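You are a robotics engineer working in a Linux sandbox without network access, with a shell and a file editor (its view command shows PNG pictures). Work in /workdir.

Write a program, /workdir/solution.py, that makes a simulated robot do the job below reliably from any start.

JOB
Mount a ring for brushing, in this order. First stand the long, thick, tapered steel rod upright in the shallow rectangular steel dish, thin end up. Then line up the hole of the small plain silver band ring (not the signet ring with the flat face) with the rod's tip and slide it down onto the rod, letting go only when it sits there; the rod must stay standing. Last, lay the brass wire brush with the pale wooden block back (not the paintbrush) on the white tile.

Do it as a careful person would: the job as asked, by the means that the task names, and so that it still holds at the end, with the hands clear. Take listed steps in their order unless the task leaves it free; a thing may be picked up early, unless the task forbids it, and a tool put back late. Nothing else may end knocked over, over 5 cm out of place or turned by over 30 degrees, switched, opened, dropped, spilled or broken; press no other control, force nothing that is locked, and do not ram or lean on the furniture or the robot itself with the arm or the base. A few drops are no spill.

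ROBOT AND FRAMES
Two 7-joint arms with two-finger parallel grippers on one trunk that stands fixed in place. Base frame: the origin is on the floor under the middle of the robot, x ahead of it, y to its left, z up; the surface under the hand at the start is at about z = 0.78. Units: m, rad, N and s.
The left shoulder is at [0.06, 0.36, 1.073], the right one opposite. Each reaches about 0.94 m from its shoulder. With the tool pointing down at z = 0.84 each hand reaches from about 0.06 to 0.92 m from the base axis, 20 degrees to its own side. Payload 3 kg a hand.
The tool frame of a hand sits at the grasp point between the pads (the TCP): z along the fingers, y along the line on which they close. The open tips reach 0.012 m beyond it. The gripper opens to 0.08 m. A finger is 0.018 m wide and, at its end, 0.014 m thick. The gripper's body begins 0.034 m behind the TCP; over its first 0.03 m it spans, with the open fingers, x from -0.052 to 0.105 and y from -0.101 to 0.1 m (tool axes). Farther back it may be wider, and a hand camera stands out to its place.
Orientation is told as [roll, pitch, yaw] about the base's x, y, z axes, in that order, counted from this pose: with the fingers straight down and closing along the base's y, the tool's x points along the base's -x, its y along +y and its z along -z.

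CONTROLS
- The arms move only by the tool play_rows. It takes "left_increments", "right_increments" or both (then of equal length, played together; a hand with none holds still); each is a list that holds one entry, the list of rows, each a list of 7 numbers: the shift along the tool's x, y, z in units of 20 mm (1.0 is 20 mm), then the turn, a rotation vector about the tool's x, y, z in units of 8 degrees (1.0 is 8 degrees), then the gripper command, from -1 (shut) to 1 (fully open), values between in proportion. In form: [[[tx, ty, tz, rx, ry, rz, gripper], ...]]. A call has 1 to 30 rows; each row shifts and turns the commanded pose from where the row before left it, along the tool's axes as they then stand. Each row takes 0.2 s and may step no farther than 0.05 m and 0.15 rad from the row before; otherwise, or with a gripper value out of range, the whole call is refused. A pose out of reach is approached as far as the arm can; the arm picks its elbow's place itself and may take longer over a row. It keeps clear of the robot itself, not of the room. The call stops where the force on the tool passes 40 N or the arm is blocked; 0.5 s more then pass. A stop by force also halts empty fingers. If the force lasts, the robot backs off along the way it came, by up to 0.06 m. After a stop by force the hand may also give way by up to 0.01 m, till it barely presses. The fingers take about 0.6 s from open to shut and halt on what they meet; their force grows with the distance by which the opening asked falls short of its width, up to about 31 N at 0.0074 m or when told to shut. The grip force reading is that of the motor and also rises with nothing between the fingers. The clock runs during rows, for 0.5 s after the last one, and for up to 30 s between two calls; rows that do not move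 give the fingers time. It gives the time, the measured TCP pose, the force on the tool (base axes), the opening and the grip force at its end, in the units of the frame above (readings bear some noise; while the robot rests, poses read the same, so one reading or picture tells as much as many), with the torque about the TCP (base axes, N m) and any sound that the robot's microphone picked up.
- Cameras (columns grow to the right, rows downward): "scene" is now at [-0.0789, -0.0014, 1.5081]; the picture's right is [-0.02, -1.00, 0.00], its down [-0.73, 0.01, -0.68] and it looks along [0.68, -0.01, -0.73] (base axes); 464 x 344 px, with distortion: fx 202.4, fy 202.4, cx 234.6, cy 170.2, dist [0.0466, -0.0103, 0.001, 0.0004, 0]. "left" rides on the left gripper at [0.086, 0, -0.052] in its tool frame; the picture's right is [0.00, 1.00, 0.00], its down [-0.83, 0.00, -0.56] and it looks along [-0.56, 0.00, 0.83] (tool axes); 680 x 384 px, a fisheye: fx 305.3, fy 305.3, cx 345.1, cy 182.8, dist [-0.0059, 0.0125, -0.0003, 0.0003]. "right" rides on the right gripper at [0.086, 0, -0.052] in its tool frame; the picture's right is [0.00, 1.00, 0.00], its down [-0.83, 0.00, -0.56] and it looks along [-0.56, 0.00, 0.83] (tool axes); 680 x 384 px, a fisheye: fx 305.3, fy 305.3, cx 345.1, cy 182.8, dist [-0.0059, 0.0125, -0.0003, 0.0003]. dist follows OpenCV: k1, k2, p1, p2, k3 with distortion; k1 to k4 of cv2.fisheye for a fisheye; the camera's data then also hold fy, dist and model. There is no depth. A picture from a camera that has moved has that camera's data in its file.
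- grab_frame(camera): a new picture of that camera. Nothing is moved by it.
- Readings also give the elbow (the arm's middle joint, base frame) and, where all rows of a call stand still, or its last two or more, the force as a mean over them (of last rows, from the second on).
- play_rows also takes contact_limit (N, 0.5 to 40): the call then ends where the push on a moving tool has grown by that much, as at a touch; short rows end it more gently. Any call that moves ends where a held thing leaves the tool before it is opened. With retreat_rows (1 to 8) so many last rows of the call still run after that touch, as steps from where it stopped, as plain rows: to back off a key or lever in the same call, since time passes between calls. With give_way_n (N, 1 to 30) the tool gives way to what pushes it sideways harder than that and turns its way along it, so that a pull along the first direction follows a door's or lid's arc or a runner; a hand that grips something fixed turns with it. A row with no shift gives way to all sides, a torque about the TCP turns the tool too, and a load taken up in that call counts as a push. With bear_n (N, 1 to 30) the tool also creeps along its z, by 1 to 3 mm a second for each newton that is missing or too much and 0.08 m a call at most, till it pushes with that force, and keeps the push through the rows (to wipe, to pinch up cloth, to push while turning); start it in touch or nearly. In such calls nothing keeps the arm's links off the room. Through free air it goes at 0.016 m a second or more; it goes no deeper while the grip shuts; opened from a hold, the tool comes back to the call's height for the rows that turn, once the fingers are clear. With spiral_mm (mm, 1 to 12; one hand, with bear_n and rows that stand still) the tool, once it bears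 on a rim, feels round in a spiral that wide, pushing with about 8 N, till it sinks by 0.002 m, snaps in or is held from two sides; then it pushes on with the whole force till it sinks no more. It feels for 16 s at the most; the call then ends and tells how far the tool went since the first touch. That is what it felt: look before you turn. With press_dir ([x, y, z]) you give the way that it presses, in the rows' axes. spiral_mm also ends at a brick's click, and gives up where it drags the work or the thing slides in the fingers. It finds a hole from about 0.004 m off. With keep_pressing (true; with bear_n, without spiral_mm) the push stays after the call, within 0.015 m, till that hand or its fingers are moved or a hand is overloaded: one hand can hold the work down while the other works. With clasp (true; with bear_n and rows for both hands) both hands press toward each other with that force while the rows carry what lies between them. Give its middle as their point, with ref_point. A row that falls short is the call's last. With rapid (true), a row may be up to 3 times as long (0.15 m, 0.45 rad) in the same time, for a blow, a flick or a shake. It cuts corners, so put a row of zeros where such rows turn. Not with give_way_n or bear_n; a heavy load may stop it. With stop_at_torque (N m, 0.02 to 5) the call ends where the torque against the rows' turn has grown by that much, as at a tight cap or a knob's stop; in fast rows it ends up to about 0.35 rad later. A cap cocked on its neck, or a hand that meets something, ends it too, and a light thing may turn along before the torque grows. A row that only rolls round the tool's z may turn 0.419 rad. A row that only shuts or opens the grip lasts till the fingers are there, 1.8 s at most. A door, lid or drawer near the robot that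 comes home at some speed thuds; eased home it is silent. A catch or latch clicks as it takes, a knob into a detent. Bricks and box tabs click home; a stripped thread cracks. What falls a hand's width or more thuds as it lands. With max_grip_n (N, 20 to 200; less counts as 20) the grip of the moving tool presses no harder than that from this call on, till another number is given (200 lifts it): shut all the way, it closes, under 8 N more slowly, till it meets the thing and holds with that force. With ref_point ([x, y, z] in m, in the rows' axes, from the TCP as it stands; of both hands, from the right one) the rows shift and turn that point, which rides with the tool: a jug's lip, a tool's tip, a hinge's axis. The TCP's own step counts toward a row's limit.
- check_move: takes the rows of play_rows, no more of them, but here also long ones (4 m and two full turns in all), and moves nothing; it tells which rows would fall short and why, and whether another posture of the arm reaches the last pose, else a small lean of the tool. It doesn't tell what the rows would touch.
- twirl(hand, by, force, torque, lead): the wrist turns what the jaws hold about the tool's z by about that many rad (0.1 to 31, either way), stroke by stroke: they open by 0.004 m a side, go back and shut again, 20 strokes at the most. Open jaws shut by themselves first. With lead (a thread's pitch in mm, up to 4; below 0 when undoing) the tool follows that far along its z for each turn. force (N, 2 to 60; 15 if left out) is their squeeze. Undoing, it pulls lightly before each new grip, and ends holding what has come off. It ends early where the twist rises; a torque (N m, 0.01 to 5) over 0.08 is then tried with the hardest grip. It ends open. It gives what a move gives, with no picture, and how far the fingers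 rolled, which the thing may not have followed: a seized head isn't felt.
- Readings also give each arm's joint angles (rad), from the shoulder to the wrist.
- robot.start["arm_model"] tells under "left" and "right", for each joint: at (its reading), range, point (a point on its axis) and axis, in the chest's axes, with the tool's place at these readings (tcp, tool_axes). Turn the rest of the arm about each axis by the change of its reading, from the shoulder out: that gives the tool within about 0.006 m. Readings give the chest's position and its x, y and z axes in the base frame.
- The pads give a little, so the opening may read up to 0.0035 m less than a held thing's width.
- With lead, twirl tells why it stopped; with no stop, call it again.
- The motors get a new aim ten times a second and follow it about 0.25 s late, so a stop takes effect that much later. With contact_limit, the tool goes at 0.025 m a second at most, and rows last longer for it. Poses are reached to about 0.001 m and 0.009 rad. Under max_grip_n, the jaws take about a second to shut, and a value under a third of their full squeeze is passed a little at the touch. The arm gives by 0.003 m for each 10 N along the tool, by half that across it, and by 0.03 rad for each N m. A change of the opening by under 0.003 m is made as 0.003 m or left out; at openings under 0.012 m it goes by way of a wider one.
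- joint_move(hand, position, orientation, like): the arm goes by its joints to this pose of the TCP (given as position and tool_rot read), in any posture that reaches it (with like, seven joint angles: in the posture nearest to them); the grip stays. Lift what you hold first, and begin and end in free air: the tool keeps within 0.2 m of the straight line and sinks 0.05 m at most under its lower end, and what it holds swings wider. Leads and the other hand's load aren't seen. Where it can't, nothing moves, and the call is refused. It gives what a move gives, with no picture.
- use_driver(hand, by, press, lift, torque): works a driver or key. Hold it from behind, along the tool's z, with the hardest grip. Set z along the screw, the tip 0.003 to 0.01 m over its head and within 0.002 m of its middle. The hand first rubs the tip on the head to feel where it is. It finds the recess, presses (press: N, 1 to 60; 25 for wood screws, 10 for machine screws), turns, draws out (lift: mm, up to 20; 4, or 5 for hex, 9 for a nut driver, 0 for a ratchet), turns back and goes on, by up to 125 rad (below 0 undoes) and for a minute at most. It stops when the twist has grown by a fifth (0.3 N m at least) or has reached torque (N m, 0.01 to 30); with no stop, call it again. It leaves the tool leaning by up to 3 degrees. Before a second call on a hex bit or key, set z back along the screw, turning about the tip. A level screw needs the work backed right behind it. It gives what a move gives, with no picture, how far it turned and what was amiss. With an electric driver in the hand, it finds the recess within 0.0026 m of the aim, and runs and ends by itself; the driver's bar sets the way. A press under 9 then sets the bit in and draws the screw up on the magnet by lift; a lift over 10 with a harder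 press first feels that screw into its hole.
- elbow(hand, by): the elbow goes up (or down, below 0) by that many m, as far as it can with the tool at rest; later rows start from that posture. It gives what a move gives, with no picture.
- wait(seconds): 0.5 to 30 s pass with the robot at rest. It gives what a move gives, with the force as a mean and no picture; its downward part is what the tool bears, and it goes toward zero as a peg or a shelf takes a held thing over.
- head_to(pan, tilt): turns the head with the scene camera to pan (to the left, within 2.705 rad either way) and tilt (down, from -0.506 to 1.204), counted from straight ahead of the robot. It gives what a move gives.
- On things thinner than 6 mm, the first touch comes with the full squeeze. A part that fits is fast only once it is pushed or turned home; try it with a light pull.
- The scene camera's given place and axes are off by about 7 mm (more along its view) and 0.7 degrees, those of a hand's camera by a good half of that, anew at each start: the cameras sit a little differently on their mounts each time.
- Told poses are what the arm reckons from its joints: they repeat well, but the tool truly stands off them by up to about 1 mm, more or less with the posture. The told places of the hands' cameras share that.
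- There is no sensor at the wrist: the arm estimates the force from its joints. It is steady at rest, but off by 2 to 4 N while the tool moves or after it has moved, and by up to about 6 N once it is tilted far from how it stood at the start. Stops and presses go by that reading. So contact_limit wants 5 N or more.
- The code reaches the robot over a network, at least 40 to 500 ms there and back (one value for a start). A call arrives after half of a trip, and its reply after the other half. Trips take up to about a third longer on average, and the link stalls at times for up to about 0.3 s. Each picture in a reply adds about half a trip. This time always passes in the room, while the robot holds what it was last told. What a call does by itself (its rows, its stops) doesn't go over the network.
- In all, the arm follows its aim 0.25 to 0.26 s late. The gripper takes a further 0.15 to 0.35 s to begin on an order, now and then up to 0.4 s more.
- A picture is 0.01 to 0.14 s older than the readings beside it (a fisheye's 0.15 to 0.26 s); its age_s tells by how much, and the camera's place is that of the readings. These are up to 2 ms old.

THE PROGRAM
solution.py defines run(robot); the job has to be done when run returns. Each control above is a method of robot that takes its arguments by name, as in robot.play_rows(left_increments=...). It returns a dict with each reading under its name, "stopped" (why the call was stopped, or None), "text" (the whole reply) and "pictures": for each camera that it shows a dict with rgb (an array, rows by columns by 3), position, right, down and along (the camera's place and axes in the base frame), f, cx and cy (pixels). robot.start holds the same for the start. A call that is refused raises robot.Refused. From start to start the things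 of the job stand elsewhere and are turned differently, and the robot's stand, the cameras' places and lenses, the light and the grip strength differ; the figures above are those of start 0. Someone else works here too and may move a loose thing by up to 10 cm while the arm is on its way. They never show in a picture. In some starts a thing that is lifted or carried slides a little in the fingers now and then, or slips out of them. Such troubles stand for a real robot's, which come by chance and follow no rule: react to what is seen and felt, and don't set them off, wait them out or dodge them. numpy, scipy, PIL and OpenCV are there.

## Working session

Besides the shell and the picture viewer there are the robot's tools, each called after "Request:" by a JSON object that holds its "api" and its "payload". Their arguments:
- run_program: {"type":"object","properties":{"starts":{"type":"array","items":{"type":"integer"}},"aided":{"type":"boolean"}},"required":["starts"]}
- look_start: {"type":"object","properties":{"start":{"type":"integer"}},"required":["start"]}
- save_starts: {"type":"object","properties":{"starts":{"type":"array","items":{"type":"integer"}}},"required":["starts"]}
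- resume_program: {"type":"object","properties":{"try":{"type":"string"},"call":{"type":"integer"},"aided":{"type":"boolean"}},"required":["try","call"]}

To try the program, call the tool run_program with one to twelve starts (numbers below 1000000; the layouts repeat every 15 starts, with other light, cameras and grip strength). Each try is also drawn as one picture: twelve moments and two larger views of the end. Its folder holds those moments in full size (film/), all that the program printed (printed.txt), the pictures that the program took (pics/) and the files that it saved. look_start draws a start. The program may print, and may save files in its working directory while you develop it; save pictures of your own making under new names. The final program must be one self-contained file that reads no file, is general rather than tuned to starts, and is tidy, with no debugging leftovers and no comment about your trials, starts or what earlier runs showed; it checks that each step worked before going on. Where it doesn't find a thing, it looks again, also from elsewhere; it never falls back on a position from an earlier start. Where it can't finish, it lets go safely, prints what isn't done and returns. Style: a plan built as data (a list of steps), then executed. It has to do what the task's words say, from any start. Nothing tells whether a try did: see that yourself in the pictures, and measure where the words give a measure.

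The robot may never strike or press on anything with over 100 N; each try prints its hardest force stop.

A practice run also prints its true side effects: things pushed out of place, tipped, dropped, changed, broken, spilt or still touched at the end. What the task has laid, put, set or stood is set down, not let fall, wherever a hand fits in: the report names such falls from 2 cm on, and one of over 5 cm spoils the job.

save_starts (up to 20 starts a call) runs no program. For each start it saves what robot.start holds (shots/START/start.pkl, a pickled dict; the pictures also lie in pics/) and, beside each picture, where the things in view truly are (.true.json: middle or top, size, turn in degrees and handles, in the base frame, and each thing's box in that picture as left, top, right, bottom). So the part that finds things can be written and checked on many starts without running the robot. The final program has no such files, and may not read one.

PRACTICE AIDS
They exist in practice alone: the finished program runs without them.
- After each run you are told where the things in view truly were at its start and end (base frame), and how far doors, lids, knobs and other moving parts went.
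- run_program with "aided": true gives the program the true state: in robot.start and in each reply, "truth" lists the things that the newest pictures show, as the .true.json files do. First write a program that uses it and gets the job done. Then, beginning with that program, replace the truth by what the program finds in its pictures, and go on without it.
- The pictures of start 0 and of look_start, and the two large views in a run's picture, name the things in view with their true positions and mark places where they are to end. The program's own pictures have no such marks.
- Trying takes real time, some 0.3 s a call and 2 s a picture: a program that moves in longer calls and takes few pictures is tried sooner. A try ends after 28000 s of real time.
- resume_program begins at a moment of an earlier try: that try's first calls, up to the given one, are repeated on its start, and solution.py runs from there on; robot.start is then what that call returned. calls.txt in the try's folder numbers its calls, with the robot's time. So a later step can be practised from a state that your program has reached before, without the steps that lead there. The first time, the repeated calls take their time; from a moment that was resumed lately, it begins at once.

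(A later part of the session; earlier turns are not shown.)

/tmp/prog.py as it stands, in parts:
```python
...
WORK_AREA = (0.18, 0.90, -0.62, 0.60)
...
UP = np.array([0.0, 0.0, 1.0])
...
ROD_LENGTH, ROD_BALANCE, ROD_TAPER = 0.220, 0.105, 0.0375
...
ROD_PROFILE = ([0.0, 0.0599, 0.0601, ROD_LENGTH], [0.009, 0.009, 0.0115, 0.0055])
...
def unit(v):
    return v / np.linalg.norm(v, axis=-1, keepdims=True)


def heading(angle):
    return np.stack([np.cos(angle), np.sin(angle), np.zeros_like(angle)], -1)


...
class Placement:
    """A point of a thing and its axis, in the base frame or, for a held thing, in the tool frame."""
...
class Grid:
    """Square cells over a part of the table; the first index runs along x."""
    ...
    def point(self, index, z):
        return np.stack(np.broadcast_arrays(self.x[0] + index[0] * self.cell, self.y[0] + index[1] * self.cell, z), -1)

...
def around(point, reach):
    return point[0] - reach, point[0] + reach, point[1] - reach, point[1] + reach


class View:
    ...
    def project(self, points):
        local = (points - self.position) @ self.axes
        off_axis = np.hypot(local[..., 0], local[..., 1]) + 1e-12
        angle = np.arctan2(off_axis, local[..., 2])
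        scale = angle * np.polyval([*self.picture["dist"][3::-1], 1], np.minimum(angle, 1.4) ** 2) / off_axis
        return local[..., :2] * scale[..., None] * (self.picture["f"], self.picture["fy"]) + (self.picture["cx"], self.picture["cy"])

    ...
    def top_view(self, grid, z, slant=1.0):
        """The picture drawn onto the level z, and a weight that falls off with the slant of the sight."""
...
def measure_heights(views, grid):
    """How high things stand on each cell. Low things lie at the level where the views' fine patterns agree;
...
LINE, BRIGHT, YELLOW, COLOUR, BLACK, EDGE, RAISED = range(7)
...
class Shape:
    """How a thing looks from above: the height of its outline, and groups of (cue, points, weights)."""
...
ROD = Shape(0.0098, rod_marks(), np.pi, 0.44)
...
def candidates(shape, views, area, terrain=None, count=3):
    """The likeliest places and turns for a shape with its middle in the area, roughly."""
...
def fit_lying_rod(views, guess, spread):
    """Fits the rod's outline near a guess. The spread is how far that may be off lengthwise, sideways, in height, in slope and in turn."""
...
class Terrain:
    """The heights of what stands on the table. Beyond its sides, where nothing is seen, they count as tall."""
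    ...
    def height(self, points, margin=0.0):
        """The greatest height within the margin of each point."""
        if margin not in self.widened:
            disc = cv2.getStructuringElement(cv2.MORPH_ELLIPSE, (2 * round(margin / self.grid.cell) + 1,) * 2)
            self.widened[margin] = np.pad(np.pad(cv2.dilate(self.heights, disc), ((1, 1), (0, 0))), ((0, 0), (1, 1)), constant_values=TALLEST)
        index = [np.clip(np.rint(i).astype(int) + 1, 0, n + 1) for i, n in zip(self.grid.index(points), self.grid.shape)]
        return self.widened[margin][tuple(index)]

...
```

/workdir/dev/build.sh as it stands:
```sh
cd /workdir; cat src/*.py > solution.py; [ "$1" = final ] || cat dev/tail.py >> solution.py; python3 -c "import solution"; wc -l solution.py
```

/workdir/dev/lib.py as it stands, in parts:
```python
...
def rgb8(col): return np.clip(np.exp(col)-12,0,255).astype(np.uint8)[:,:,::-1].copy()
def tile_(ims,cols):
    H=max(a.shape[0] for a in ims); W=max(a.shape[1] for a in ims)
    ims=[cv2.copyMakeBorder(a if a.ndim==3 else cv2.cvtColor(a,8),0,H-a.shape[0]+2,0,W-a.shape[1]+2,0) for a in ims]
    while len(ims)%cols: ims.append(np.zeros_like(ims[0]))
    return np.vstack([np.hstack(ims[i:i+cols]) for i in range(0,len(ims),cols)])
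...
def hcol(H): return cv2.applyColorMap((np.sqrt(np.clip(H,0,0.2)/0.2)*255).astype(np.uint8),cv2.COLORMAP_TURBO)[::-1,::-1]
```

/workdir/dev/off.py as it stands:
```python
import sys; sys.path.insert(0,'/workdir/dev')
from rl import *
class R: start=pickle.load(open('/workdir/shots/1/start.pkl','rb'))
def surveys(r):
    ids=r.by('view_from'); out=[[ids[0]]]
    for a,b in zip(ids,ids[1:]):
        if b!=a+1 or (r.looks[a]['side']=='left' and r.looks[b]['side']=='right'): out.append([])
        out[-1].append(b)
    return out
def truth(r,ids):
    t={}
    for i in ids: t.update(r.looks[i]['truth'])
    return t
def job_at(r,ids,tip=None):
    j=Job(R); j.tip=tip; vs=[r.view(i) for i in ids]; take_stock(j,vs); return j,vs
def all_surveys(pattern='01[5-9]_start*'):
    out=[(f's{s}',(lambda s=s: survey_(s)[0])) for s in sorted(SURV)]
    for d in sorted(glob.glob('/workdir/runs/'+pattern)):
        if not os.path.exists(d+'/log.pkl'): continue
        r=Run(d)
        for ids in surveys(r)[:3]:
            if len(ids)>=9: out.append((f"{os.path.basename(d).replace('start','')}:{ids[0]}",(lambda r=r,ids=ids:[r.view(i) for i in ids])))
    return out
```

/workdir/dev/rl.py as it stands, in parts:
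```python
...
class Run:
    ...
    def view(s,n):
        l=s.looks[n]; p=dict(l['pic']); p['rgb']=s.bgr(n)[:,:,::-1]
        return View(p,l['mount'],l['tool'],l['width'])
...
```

Request:
{"api": "run_program", "payload": {"starts": [52,53,54,55], "aided": true}}

```text
start 52: the program ran to its end; ended at 868 s after 471 calls; force stops 0; side effects: none; picture: runs/021_start52/film.png
truly, at the start (base frame, m): ring mandrel middle [0.632, 0.008, 0.789], turned 117.0 degrees; done dish top [0.612, -0.192, 0.784], turned 117.0 degrees; plain band ring middle [0.39, -0.132, 0.786], turned 55.0 degrees; brass wire brush middle [0.241, -0.224, 0.798], turned -165.0 degrees; white tile top [0.295, 0.143, 0.786], turned -94.0 degrees; polishing mop middle [0.52, 0.283, 0.888], turned to -0.0 degrees (shut 0.0, open 360.0); square needle file middle [0.489, -0.254, 0.783], turned -92.0 degrees; round needle file middle [0.467, -0.246, 0.783], turned -89.0 degrees; flat needle file middle [0.445, -0.238, 0.783], turned -86.0 degrees; steel dish middle [0.612, -0.192, 0.789], turned 117.0 degrees; round-nose pliers handle middle [0.464, -0.411, 0.783], turned to 0.0 degrees (shut 0.0, open 28.0); round-nose pliers middle [0.47, -0.423, 0.784], turned 6.0 degrees; flat-nose pliers middle [0.35, -0.228, 0.784], turned 9.0 degrees; fine emery stick middle [0.454, 0.199, 0.783], turned -89.0 degrees; flat-nose pliers handle middle [0.35, -0.217, 0.783], turned to 0.0 degrees (shut 0.0, open 28.0); bench polisher middle [0.52, 0.42, 0.859], turned -90.0 degrees
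truly, at the end (base frame, m): ring mandrel middle [0.612, -0.194, 0.894], turned -177.0 degrees; done dish top [0.612, -0.192, 0.784], turned 117.0 degrees; plain band ring middle [0.39, -0.132, 0.786], turned 55.0 degrees; brass wire brush middle [0.241, -0.224, 0.798], turned -165.0 degrees; white tile top [0.295, 0.143, 0.786], turned -94.0 degrees; bath lid middle [0.469, -0.79, 0.908], turned to -0.0 degrees (shut 0.0, open 105.0); steel bench block middle [0.365, -0.53, 0.79], turned -82.0 degrees; scale tare button middle [0.439, -0.615, 0.799], slid to -0.0 (shut 0.0, open 0.002); bench polisher middle [0.52, 0.42, 0.859], turned -90.0 degrees; ultrasonic bath middle [0.47, -0.79, 0.842], turned -90.0 degrees; bench polisher plug middle [0.62, 0.637, 0.885], turned 0.0 degrees; soldering brick middle [0.281, -0.364, 0.798], turned -90.0 degrees; scale middle [0.525, -0.56, 0.789], turned -90.0 degrees; bath switch middle [0.41, -0.84, 0.816], turned to 13.0 degrees (shut 13.0, open -13.0); rouge bar middle [0.37, 0.37, 0.791], turned -75.0 degrees; round-nose pliers middle [0.47, -0.423, 0.784], turned 6.0 degrees
truly, parts that move: polishing mop turns from 0 (shut) to 360 (open) degrees: -0 at the start, -0 to -0 on the way, -0 at the end; round-nose pliers handle turns from 0 (shut) to 28 (open) degrees: 0 at the start, 0 to 0 on the way, 0 at the end; flat-nose pliers handle turns from 0 (shut) to 28 (open) degrees: 0 at the start, 0 to 0 on the way, 0 at the end; polisher switch turns from 13 (shut) to -13 (open) degrees: 13 at the start, 13 to 13 on the way, 13 at the end; tweezers arm turns from 0 (shut) to 4 (open) degrees: 0 at the start, 0 to 0 on the way, 0 at the end; scale tare button slides from 0 (shut) to 2 (open) mm: -0 at the start, -0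 to -0 on the way, -0 at the end; bath lid turns from 0 (shut) to 105 (open) degrees: -0 at the start, -0 to -0 on the way, -0 at the end; catch drawer slides from 0 (shut) to 270 (open) mm: 0 at the start, 0 to 0 on the way, 0 at the end
Dropped 0 [ 0.6521 -0.1483  0.8191] ([0.674, -0.129, 0.79], 14, 140.0) ([0.612, -0.192, 0.789], 0, 117.0)
Could not stand the rod in the dish: practice drop
Could not stand the rod in the dish: the thing slipped out of the fingers
Dropped 1 [ 0.6199 -0.0445  0.9283] ([0.702, -0.112, 0.79], 12, 140.0) ([0.612, -0.192, 0.789], 0, 117.0)
Could not stand the rod in the dish: practice drop
END clock 867.5

start 53: the program ran to its end; ended at 859 s after 570 calls; force stops 0; side effects: none; picture: runs/021_start53/film.png
truly, at the start (base frame, m): ring mandrel middle [0.66, -0.092, 0.789], turned 121.0 degrees; done dish top [0.654, -0.308, 0.784], turned -139.0 degrees; brass wire brush middle [0.251, -0.221, 0.798], turned -175.0 degrees; white tile top [0.295, 0.143, 0.786], turned -94.0 degrees; polishing mop middle [0.52, 0.283, 0.888], turned to -0.0 degrees (shut 0.0, open 360.0); round-nose pliers handle middle [0.464, -0.411, 0.783], turned to 0.0 degrees (shut 0.0, open 28.0); round needle file middle [0.467, -0.246, 0.783], turned -89.0 degrees; square needle file middle [0.489, -0.254, 0.783], turned -92.0 degrees; flat needle file middle [0.445, -0.238, 0.783], turned -86.0 degrees; round-nose pliers middle [0.47, -0.423, 0.784], turned 6.0 degrees; flat-nose pliers middle [0.35, -0.228, 0.784], turned 9.0 degrees; flat-nose pliers handle middle [0.35, -0.217, 0.783], turned to 0.0 degrees (shut 0.0, open 28.0); soldering brick middle [0.281, -0.364, 0.798], turned -90.0 degrees; tweezers arm middle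 [0.296, -0.251, 0.784], turned to 0.0 degrees (shut 0.0, open 4.0); steel tweezers middle [0.304, -0.247, 0.784], turned -1.0 degrees; fine emery stick middle [0.454, 0.199, 0.783], turned -89.0 degrees
truly, at the end (base frame, m): ring mandrel middle [0.689, -0.396, 0.804], turned 124.0 degrees; done dish top [0.665, -0.331, 0.784], turned -148.0 degrees; plain band ring middle [0.229, 0.219, 0.786], turned 80.0 degrees; brass wire brush middle [0.251, -0.221, 0.798], turned -175.0 degrees; white tile top [0.295, 0.143, 0.786], turned -94.0 degrees; bath lid middle [0.469, -0.79, 0.908], turned to -0.0 degrees (shut 0.0, open 105.0); steel bench block middle [0.365, -0.53, 0.79], turned -82.0 degrees; scale tare button middle [0.439, -0.615, 0.799], slid to -0.0 (shut 0.0, open 0.002); bench polisher middle [0.52, 0.42, 0.859], turned -90.0 degrees; ultrasonic bath middle [0.47, -0.79, 0.842], turned -90.0 degrees; bench polisher plug middle [0.62, 0.637, 0.885], turned 0.0 degrees; soldering brick middle [0.281, -0.364, 0.798], turned -90.0 degrees; scale middle [0.525, -0.56, 0.789], turned -90.0 degrees; bath switch middle [0.41, -0.84, 0.816], turned to 13.0 degrees (shut 13.0, open -13.0); rouge bar middle [0.37, 0.37, 0.791], turned -75.0 degrees; round-nose pliers middle [0.47, -0.423, 0.784], turned 6.0 degrees
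truly, parts that move: polishing mop turns from 0 (shut) to 360 (open) degrees: -0 at the start, -0 to -0 on the way, -0 at the end; round-nose pliers handle turns from 0 (shut) to 28 (open) degrees: 0 at the start, 0 to 0 on the way, 0 at the end; flat-nose pliers handle turns from 0 (shut) to 28 (open) degrees: 0 at the start, 0 to 0 on the way, 0 at the end; tweezers arm turns from 0 (shut) to 4 (open) degrees: 0 at the start, 0 to 0 on the way, 0 at the end; scale tare button slides from 0 (shut) to 2 (open) mm: -0 at the start, -0 to -0 on the way, -0 at the end; bath lid turns from 0 (shut) to 105 (open) degrees: -0 at the start, -0 to -0 on the way, -0 at the end; polisher switch turns from 13 (shut) to -13 (open) degrees: 13 at the start, 13 to 13 on the way, 13 at the end; catch drawer slides from 0 (shut) to 270 (open) mm: 0 at the start, 0 to 0 on the way, 0 at the end
Dropped 2 [ 0.5887 -0.2525  0.9707] ([0.689, -0.396, 0.804], 117, 124.0) ([0.665, -0.331, 0.789], 0, -148.0)
Could not stand the rod in the dish: practice drop
Could not stand the rod in the dish: the rod is not to be seen
Could not stand the rod in the dish: the rod is not to be seen
Could not stand the rod in the dish: the rod is not to be seen
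Could not stand the rod in the dish: the rod is not to be seen
Could not stand the rod in the dish: the rod is not to be seen
Not done: stand the rod in the dish
END clock 858.5

start 54: the program ran to its end; ended at 880 s after 568 calls; force stops 0; side effects: none; picture: runs/021_start54/film.png
truly, at the start (base frame, m): ring mandrel middle [0.643, 0.049, 0.79], turned -68.0 degrees; done dish top [0.644, -0.283, 0.784], turned -107.0 degrees; plain band ring middle [0.365, -0.159, 0.786], turned 129.0 degrees; brass wire brush middle [0.241, -0.224, 0.798], turned -165.0 degrees; white tile top [0.295, 0.143, 0.786], turned -94.0 degrees; round-nose pliers handle middle [0.464, -0.411, 0.783], turned to 0.0 degrees (shut 0.0, open 28.0); polishing mop middle [0.52, 0.283, 0.888], turned to -0.0 degrees (shut 0.0, open 360.0); round-nose pliers middle [0.47, -0.423, 0.784], turned 6.0 degrees; square needle file middle [0.489, -0.254, 0.783], turned -92.0 degrees; round needle file middle [0.467, -0.246, 0.783], turned -89.0 degrees; flat needle file middle [0.445, -0.238, 0.783], turned -86.0 degrees; flat-nose pliers middle [0.35, -0.228, 0.784], turned 9.0 degrees; flat-nose pliers handle middle [0.35, -0.217, 0.783], turned to 0.0 degrees (shut 0.0, open 28.0); pink plastic bowl middle [0.505, -0.015, 0.8], turned -90.0 degrees; soldering brick middle [0.281, -0.364, 0.798], turned -90.0 degrees; steel dish middle [0.644, -0.283, 0.789], turned -107.0 degrees
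truly, at the end (base frame, m): ring mandrel middle [0.645, -0.282, 0.894], turned 64.0 degrees; done dish top [0.644, -0.283, 0.784], turned -107.0 degrees; plain band ring middle [0.365, -0.159, 0.786], turned 129.0 degrees; brass wire brush middle [0.241, -0.224, 0.798], turned -165.0 degrees; white tile top [0.295, 0.143, 0.786], turned -94.0 degrees; bath lid middle [0.469, -0.79, 0.908], turned to -0.0 degrees (shut 0.0, open 105.0); steel bench block middle [0.365, -0.53, 0.79], turned -82.0 degrees; scale tare button middle [0.439, -0.615, 0.799], slid to -0.0 (shut 0.0, open 0.002); bench polisher middle [0.52, 0.42, 0.859], turned -90.0 degrees; ultrasonic bath middle [0.47, -0.79, 0.842], turned -90.0 degrees; bench polisher plug middle [0.62, 0.637, 0.885], turned 0.0 degrees; soldering brick middle [0.281, -0.364, 0.798], turned -90.0 degrees; scale middle [0.525, -0.56, 0.789], turned -90.0 degrees; bath switch middle [0.41, -0.84, 0.816], turned to 13.0 degrees (shut 13.0, open -13.0); rouge bar middle [0.37, 0.37, 0.791], turned -75.0 degrees; round-nose pliers middle [0.47, -0.423, 0.784], turned 6.0 degrees
truly, parts that move: round-nose pliers handle turns from 0 (shut) to 28 (open) degrees: 0 at the start, 0 to 0 on the way, 0 at the end; polishing mop turns from 0 (shut) to 360 (open) degrees: -0 at the start, -0 to -0 on the way, -0 at the end; flat-nose pliers handle turns from 0 (shut) to 28 (open) degrees: 0 at the start, 0 to 0 on the way, 0 at the end; tweezers arm turns from 0 (shut) to 4 (open) degrees: 0 at the start, 0 to 0 on the way, 0 at the end; scale tare button slides from 0 (shut) to 2 (open) mm: -0 at the start, -0 to -0 on the way, -0 at the end; bath lid turns from 0 (shut) to 105 (open) degrees: -0 at the start, -0 to -0 on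 the way, -0 at the end; bath switch turns from 13 (shut) to -13 (open) degrees: 13 at the start, 13 to 13 on the way, 13 at the end; polisher switch turns from 13 (shut) to -13 (open) degrees: 13 at the start, 13 to 13 on the way, 13 at the end
Dropped 3 [ 0.5587 -0.2826  0.9688] ([0.645, -0.282, 0.894], 90, 64.0) ([0.644, -0.283, 0.789], 0, -107.0)
Could not stand the rod in the dish: practice drop
Could not stand the rod in the dish: the rod is not to be seen
Could not stand the rod in the dish: the rod is not to be seen
Could not stand the rod in the dish: the rod is not to be seen
Could not stand the rod in the dish: the rod is not to be seen
Could not stand the rod in the dish: the rod is not to be seen
Not done: stand the rod in the dish
END clock 879.6

start 55: the program ran to its end; ended at 853 s after 620 calls; force stops 0; side effects: none; picture: runs/021_start55/film.png
truly, at the start (base frame, m): ring mandrel middle [0.685, 0.092, 0.789], turned 169.0 degrees; done dish top [0.598, -0.236, 0.784], turned 68.0 degrees; plain band ring middle [0.495, 0.088, 0.786], turned 44.0 degrees; brass wire brush middle [0.397, -0.303, 0.798], turned -89.0 degrees; white tile top [0.295, 0.143, 0.786], turned -94.0 degrees; polishing mop middle [0.52, 0.283, 0.888], turned to -0.0 degrees (shut 0.0, open 360.0); bench polisher middle [0.52, 0.42, 0.859], turned -90.0 degrees; fine emery stick middle [0.454, 0.199, 0.783], turned -89.0 degrees; steel dish middle [0.598, -0.236, 0.789], turned 68.0 degrees; polisher switch middle [0.456, 0.385, 0.809], turned to 13.0 degrees (shut 13.0, open -13.0); coarse emery stick middle [0.428, 0.199, 0.783], turned -93.0 degrees; square needle file middle [0.489, -0.254, 0.783], turned -92.0 degrees; round needle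 file middle [0.467, -0.246, 0.783], turned -89.0 degrees; pink plastic bowl middle [0.505, -0.015, 0.8], turned -90.0 degrees; borax cake middle [0.505, -0.015, 0.794], turned -90.0 degrees; flat needle file middle [0.445, -0.238, 0.783], turned -86.0 degrees
truly, at the end (base frame, m): ring mandrel middle [0.504, -0.197, 0.799], turned -32.0 degrees; done dish top [0.593, -0.238, 0.784], turned 67.0 degrees; plain band ring middle [0.495, 0.088, 0.786], turned 44.0 degrees; brass wire brush middle [0.397, -0.303, 0.798], turned -89.0 degrees; white tile top [0.295, 0.143, 0.786], turned -94.0 degrees; bath lid middle [0.469, -0.79, 0.908], turned to -0.0 degrees (shut 0.0, open 105.0); steel bench block middle [0.365, -0.53, 0.79], turned -82.0 degrees; scale tare button middle [0.439, -0.615, 0.799], slid to -0.0 (shut 0.0, open 0.002); bench polisher middle [0.52, 0.42, 0.859], turned -90.0 degrees; ultrasonic bath middle [0.47, -0.79, 0.842], turned -90.0 degrees; bench polisher plug middle [0.62, 0.637, 0.885], turned 0.0 degrees; soldering brick middle [0.281, -0.364, 0.798], turned -90.0 degrees; scale middle [0.525, -0.56, 0.789], turned -90.0 degrees; bath switch middle [0.41, -0.84, 0.816], turned to 13.0 degrees (shut 13.0, open -13.0); rouge bar middle [0.37, 0.37, 0.791], turned -75.0 degrees; round-nose pliers middle [0.47, -0.423, 0.784], turned 6.0 degrees
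truly, parts that move: polishing mop turns from 0 (shut) to 360 (open) degrees: -0 at the start, -0 to -0 on the way, -0 at the end; polisher switch turns from 13 (shut) to -13 (open) degrees: 13 at the start, 13 to 13 on the way, 13 at the end; round-nose pliers handle turns from 0 (shut) to 28 (open) degrees: 0 at the start, 0 to 0 on the way, 0 at the end; flat-nose pliers handle turns from 0 (shut) to 28 (open) degrees: 0 at the start, 0 to 0 on the way, 0 at the end; scale tare button slides from 0 (shut) to 2 (open) mm: -0 at the start, -0 to -0 on the way, -0 at the end; tweezers arm turns from 0 (shut) to 4 (open) degrees: 0 at the start, 0 to 0 on the way, 0 at the end; bath lid turns from 0 (shut) to 105 (open) degrees: -0 at the start, -0 to -0 on the way, -0 at the end; catch drawer slides from 0 (shut) to 270 (open) mm: 0 at the start, 0 to 0 on the way, 0 at the end
 [ 0.508  -0.1159  0.928 ] ([0.608, -0.116, 0.79], 9, 180.0) ([0.598, -0.236, 0.789], 0, 68.0)
Could not stand the rod in the dish: practice drop
Dropped 0 [ 0.638  -0.1925  0.8189] ([0.65, -0.188, 0.79], 63, 142.0) ([0.597, -0.237, 0.789], 0, 68.0)
Could not stand the rod in the dish: practice drop
Dropped 3 [ 0.54   -0.1713  1.0243] ([0.504, -0.197, 0.799], 118, -32.0) ([0.593, -0.238, 0.789], 0, 67.0)
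Could not stand the rod in the dish: practice drop
Could not stand the rod in the dish: the rod is not to be seen
Could not stand the rod in the dish: the rod is not to be seen
Could not stand the rod in the dish: the rod is not to be seen
Not done: stand the rod in the dish
END clock 852.9
```

```bash
cd /workdir; sh dev/build.sh; for s in 52 53 54 55; do echo == $s; grep -E "fit_lying|find_lying|locate dish|Dropped|SETB|choose|go R" runs/021_start$s/log.txt | cut -c1-170 | head -$( [ $s = 52 ] && echo 0 || echo 0); done; cat > dev/t_drop.py <<'E'
from off import *
ims=[]
for d,c in (('021_start53',(0.68,-0.38,0.8)),('021_start54',(0.645,-0.282,0.85)),('021_start55',(0.53,-0.2,0.8))):
    r=Run(d); ids=surveys(r)[-1]; vs=[r.view(i) for i in ids]; c=np.array(c)
    vs2=sorted(vs,key=lambda v:np.linalg.norm(v.project(c[None])[0]-(340,150))+600*np.linalg.norm(v.position-c))
    for v in vs2[:2]:
        p=v.project(c[None])[0]; ims.append(cv2.getRectSubPix(rgb8(v.colour),(300,300),tuple(map(float,p))))
    g=Grid(around(c,0.15),0.001); T=0;W=0
    for v in vs:
        col,w=v.top_view(g,0.80,0.8); T=T+col*w[...,None]; W=W+w
    ims.append(rgb8(T/W[...,None])[::-1,::-1])
    H=measure_heights(vs,Terrain.grid); ims.append(hcol(Terrain(H).height(g.point(np.indices(g.shape),0))))
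    t=Terrain(H)
    for gs in candidates(ROD,vs,WORK_AREA,t,4): print(d,gs.place,'%.0f %.2f'%(np.degrees(gs.yaw),gs.score))
cv2.imwrite('pics/a.png',tile_(ims,4))
E
dev/py dev/t_drop.py;  grep -E "fit_lying" runs/021_start53/log.txt | tail -8 | cut -c1-150;  grep -E "fit_lying" runs/021_start55/log.txt | tail -8 | cut -c1-150; grep -E "SETB" runs/021_start52/log.txt | cut -c1-200
```

```text
1444 solution.py
== 52
== 53
== 54
== 55
021_start53 [ 0.744  -0.474   0.7898] 124 0.39
021_start53 [0.666  0.078  0.7898] 88 0.19
021_start53 [ 0.692  -0.248   0.7898] 105 0.18
021_start53 [ 0.384  -0.368   0.7898] 91 0.15
021_start54 [ 0.66   -0.36    0.7898] 76 0.31
021_start54 [0.664  0.086  0.7898] 88 0.19
021_start54 [ 0.384  -0.366   0.7898] 91 0.16
021_start54 [0.67   0.468  0.7898] 93 0.16
021_start55 [ 0.602  -0.312   0.7898] 70 0.26
021_start55 [ 0.642  -0.198   0.7898] 72 0.23
021_start55 [ 0.476  -0.184   0.7898] 145 0.21
021_start55 [0.67   0.426  0.7898] 93 0.18
   fit_lying_rod  -> (Placement([ 729.3733 -456.9547  789.8   ] [-0.6056  0.7949 -0.0375]), 0.270) 1.6s
   fit_lying_rod  -> (Placement([ 724.3378 -452.9356  779.459 ] [-0.4996  0.8604  0.1007]), 0.321) 1.4s
   fit_lying_rod  -> (Placement([ 724.2949 -448.0352  789.8   ] [ 0.6385 -0.7687 -0.0375]), 0.296) 2.1s
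   fit_lying_rod  -> (Placement([ 730.7224 -455.7797  781.429 ] [ 0.568  -0.823  -0.0026]), 0.306) 2.2s
   fit_lying_rod  -> (Placement([663.1498  90.963  789.8   ] [ 0.0635  0.9973 -0.0375]), 0.238) 2.2s
   fit_lying_rod  -> (Placement([664.2401  53.2581 806.2649] [ 0.0076  0.999  -0.0432]), 0.350) 2.0s
   fit_lying_rod  -> (Placement([664.7887 123.4116 789.8   ] [ 0.0153 -0.9992 -0.0375]), 0.256) 1.5s
   fit_lying_rod  -> (Placement([664.6044  83.4344 805.1335] [ 0.0238 -0.9975 -0.0666]), 0.347) 1.6s
   fit_lying_rod  -> (Placement([ 596.7531 -306.433   789.8   ] [ 0.4286  0.9027 -0.0375]), 0.249) 1.9s
   fit_lying_rod  -> (Placement([ 599.0869 -311.0628  782.6246] [0.3703 0.9224 0.1099]), 0.292) 2.3s
   fit_lying_rod  -> (Placement([ 597.7338 -307.0153  789.8   ] [-0.3705 -0.9281 -0.0375]), 0.223) 1.9s
   fit_lying_rod  -> (Placement([ 597.4372 -306.4956  791.9116] [-0.3693 -0.9273 -0.061 ]), 0.234) 1.5s
   fit_lying_rod  -> (Placement([ 637.8096 -203.1015  789.8   ] [ 0.3738  0.9267 -0.0375]), 0.271) 1.7s
   fit_lying_rod  -> (Placement([ 640.5398 -203.959   793.8876] [0.4138 0.9103 0.0136]), 0.297) 2.0s
   fit_lying_rod  -> (Placement([ 643.5601 -193.8109  789.8   ] [-0.3242 -0.9452 -0.0375]), 0.301) 2.0s
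   fit_lying_rod  -> (Placement([ 649.0872 -190.3836  793.1933] [-0.3813 -0.9243  0.0163]), 0.346) 1.1s
  SETBACK call 219 right the thing slipped out of the fingers aim [ 0.72   -0.1281  0.8202] pose [ 0.72   -0.1282  0.8207] [ 0.332  0.824 -0.03   1.473  0.204  0.942 -2.257] w 0.0074 clock: 403.7 left
```

View /workdir/pics/a.png

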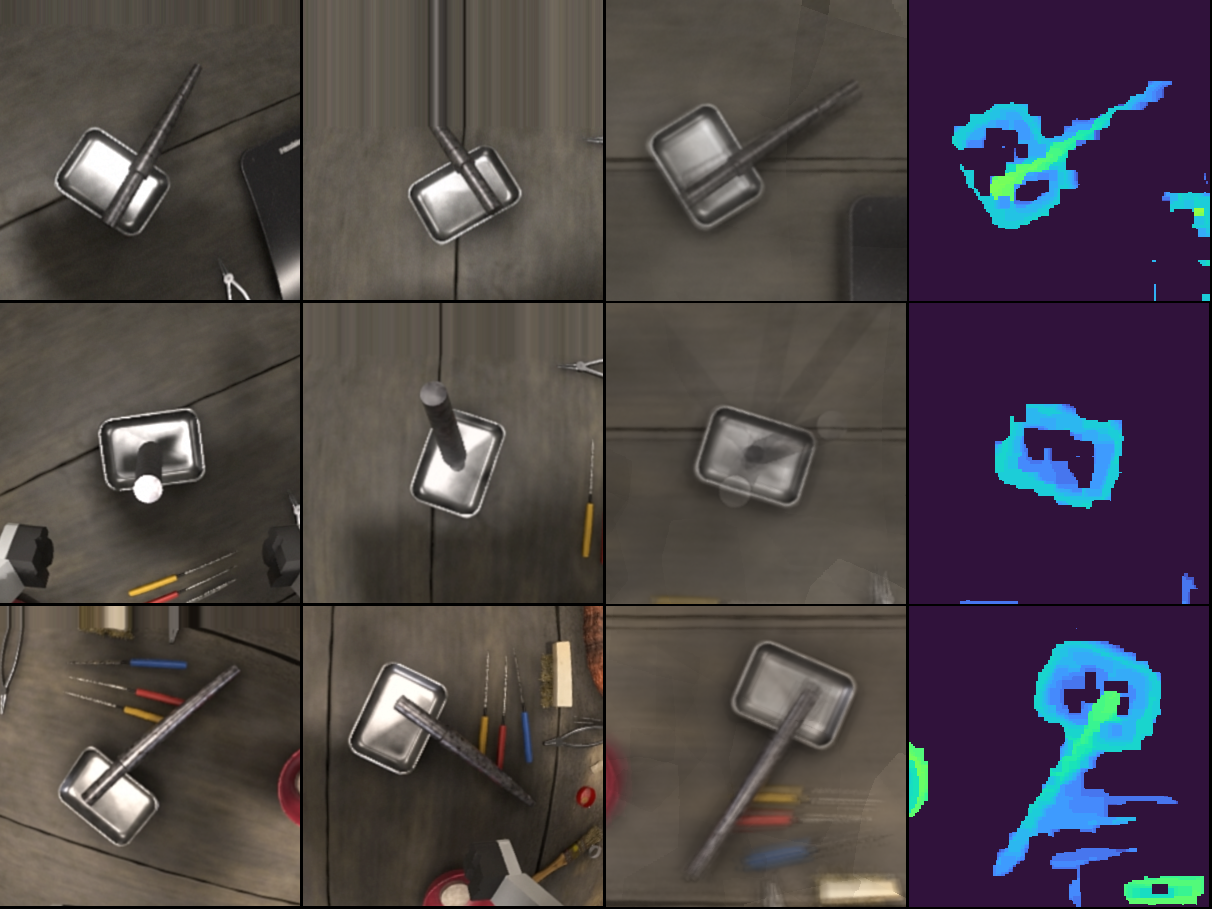

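```bash
cd /workdir && cat > dev/t_prop.py <<'E'
from off import *
import prog
along = np.arange(0.001, ROD_LENGTH, 0.002); radius, axis = np.interp(along, *ROD_PROFILE), along - ROD_BALANCE + 0j
def sides(grow): return np.append(axis + 1j * (radius + grow), axis - 1j * (radius + grow))
beyond = np.append(axis[:8] - 0.022, axis[-8:] + 0.022)
marks=[(EDGE, sides(-0.002), -0.6), (EDGE, sides(0.006), 0.5), (COLOUR, axis, -1.0), (RAISED, axis, 0.7), (RAISED, sides(0.012), -0.5), (RAISED, beyond, -0.15),(BLACK, sides(0.025), -1.2)]
for d,k,c,yaw in (('021_start53',-1,(0.689,-0.396,0.804),-56),('021_start55',-1,(0.504,-0.197,0.799),148),('021_start54',-1,None,0)):
    r=Run(d); ids=surveys(r)[k]; vs=[r.view(i) for i in ids]; t=Terrain(measure_heights(vs,Terrain.grid))
    if c:
        c=np.array(c); near=sorted(vs,key=lambda v:np.linalg.norm(v.position-c))[:8]
        print('true',fit_lying_rod(near,Placement(c,unit(heading(np.radians(yaw))-0.12*UP)),[0.01,0.003,0.003,0.05,0.03]))
    class T2:
        def height(s,p): return np.minimum(t.height(p),np.maximum(0.02,t.height(p)-0.02))
    for g in candidates(Shape(0.02,marks,np.pi,0),vs,WORK_AREA,T2(),4):
        near=sorted(vs,key=lambda v:np.linalg.norm(v.position-g.place))[:8]; out=[]
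        for way in (1,-1):
            t0=time.time(); rod,s=fit_lying_rod(near,Placement(g.place,unit(way*heading(g.yaw)-ROD_TAPER*UP)),[0.04,0.008,0.01,0.15,0.08]); out.append('%s %s %.2f'%(rod.point.round(3),rod.axis.round(2),s))
        print(d,g.place,'%.0f %.2f'%(np.degrees(g.yaw),g.score),*out)
E
dev/py dev/t_prop.py
```

```text
true (Placement(point=array([ 0.6883, -0.3929,  0.8044]), axis=array([ 0.5418, -0.8223, -0.1738])), np.float64(0.49331513555524265))
021_start53 [ 0.7   -0.406  0.8  ] 122 0.67 [ 0.691 -0.402  0.788] [-0.58  0.81  0.12] 0.45 [ 0.687 -0.394  0.791] [ 0.56 -0.82 -0.11] 0.52
021_start53 [0.666 0.072 0.8  ] 91 0.20 [0.664 0.053 0.806] [ 0.01  1.   -0.04] 0.35 [0.665 0.083 0.805] [ 0.02 -1.   -0.06] 0.35
021_start53 [ 0.378 -0.37   0.8  ] 91 0.15 [ 0.373 -0.36   0.78 ] [0.02 1.   0.  ] 0.45 [ 0.373 -0.371  0.781] [ 0.01 -1.   -0.01] 0.44
021_start53 [ 0.21  -0.466  0.8  ] 93 0.12 [ 0.212 -0.348  0.8  ] [0.08 0.99 0.14] 0.37 [ 0.211 -0.416  0.793] [-0.02 -0.99 -0.17] 0.25
true (Placement(point=array([ 0.5071, -0.2001,  0.8002]), axis=array([-0.8341,  0.5358, -0.1308])), np.float64(0.5295267528768204))
021_start55 [ 0.502 -0.198  0.8  ] 147 0.44 [ 0.507 -0.2    0.8  ] [-0.83  0.54 -0.13] 0.53 [ 0.516 -0.207  0.785] [ 0.85 -0.53 -0.02] 0.43
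021_start55 [ 0.636 -0.204  0.8  ] 72 0.36 [ 0.637 -0.196  0.794] [0.29 0.95 0.06] 0.29 [ 0.646 -0.189  0.795] [-0.35 -0.94 -0.01] 0.34
021_start55 [ 0.602 -0.304  0.8  ] 70 0.35 [ 0.593 -0.31   0.792] [0.43 0.9  0.02] 0.29 [ 0.599 -0.3    0.796] [-0.39 -0.92  0.07] 0.24
021_start55 [0.664 0.07  0.8  ] 91 0.21 [0.663 0.04  0.805] [ 0.02  1.   -0.07] 0.37 [0.663 0.081 0.805] [ 0.02 -1.   -0.07] 0.36
021_start54 [ 0.664 -0.362  0.8  ] 80 0.37 [ 0.663 -0.353  0.779] [0.22 0.96 0.16] 0.35 [ 0.678 -0.345  0.786] [-0.02 -0.99 -0.12] 0.39
021_start54 [0.664 0.072 0.8  ] 91 0.21 [0.662 0.031 0.806] [ 0.02  1.   -0.08] 0.36 [0.662 0.083 0.806] [ 0.01 -1.   -0.06] 0.34
021_start54 [0.664 0.464 0.8  ] 88 0.17 [0.663 0.422 0.806] [ 0.02  1.   -0.05] 0.35 [0.663 0.364 0.806] [ 0.01 -1.   -0.06] 0.36
021_start54 [ 0.282 -0.566  0.8  ] 6 0.16 [ 0.337 -0.56   0.79 ] [ 0.99  0.1  -0.02] 0.30 [ 0.319 -0.555  0.796] [-0.99 -0.1  -0.05] 0.31
```

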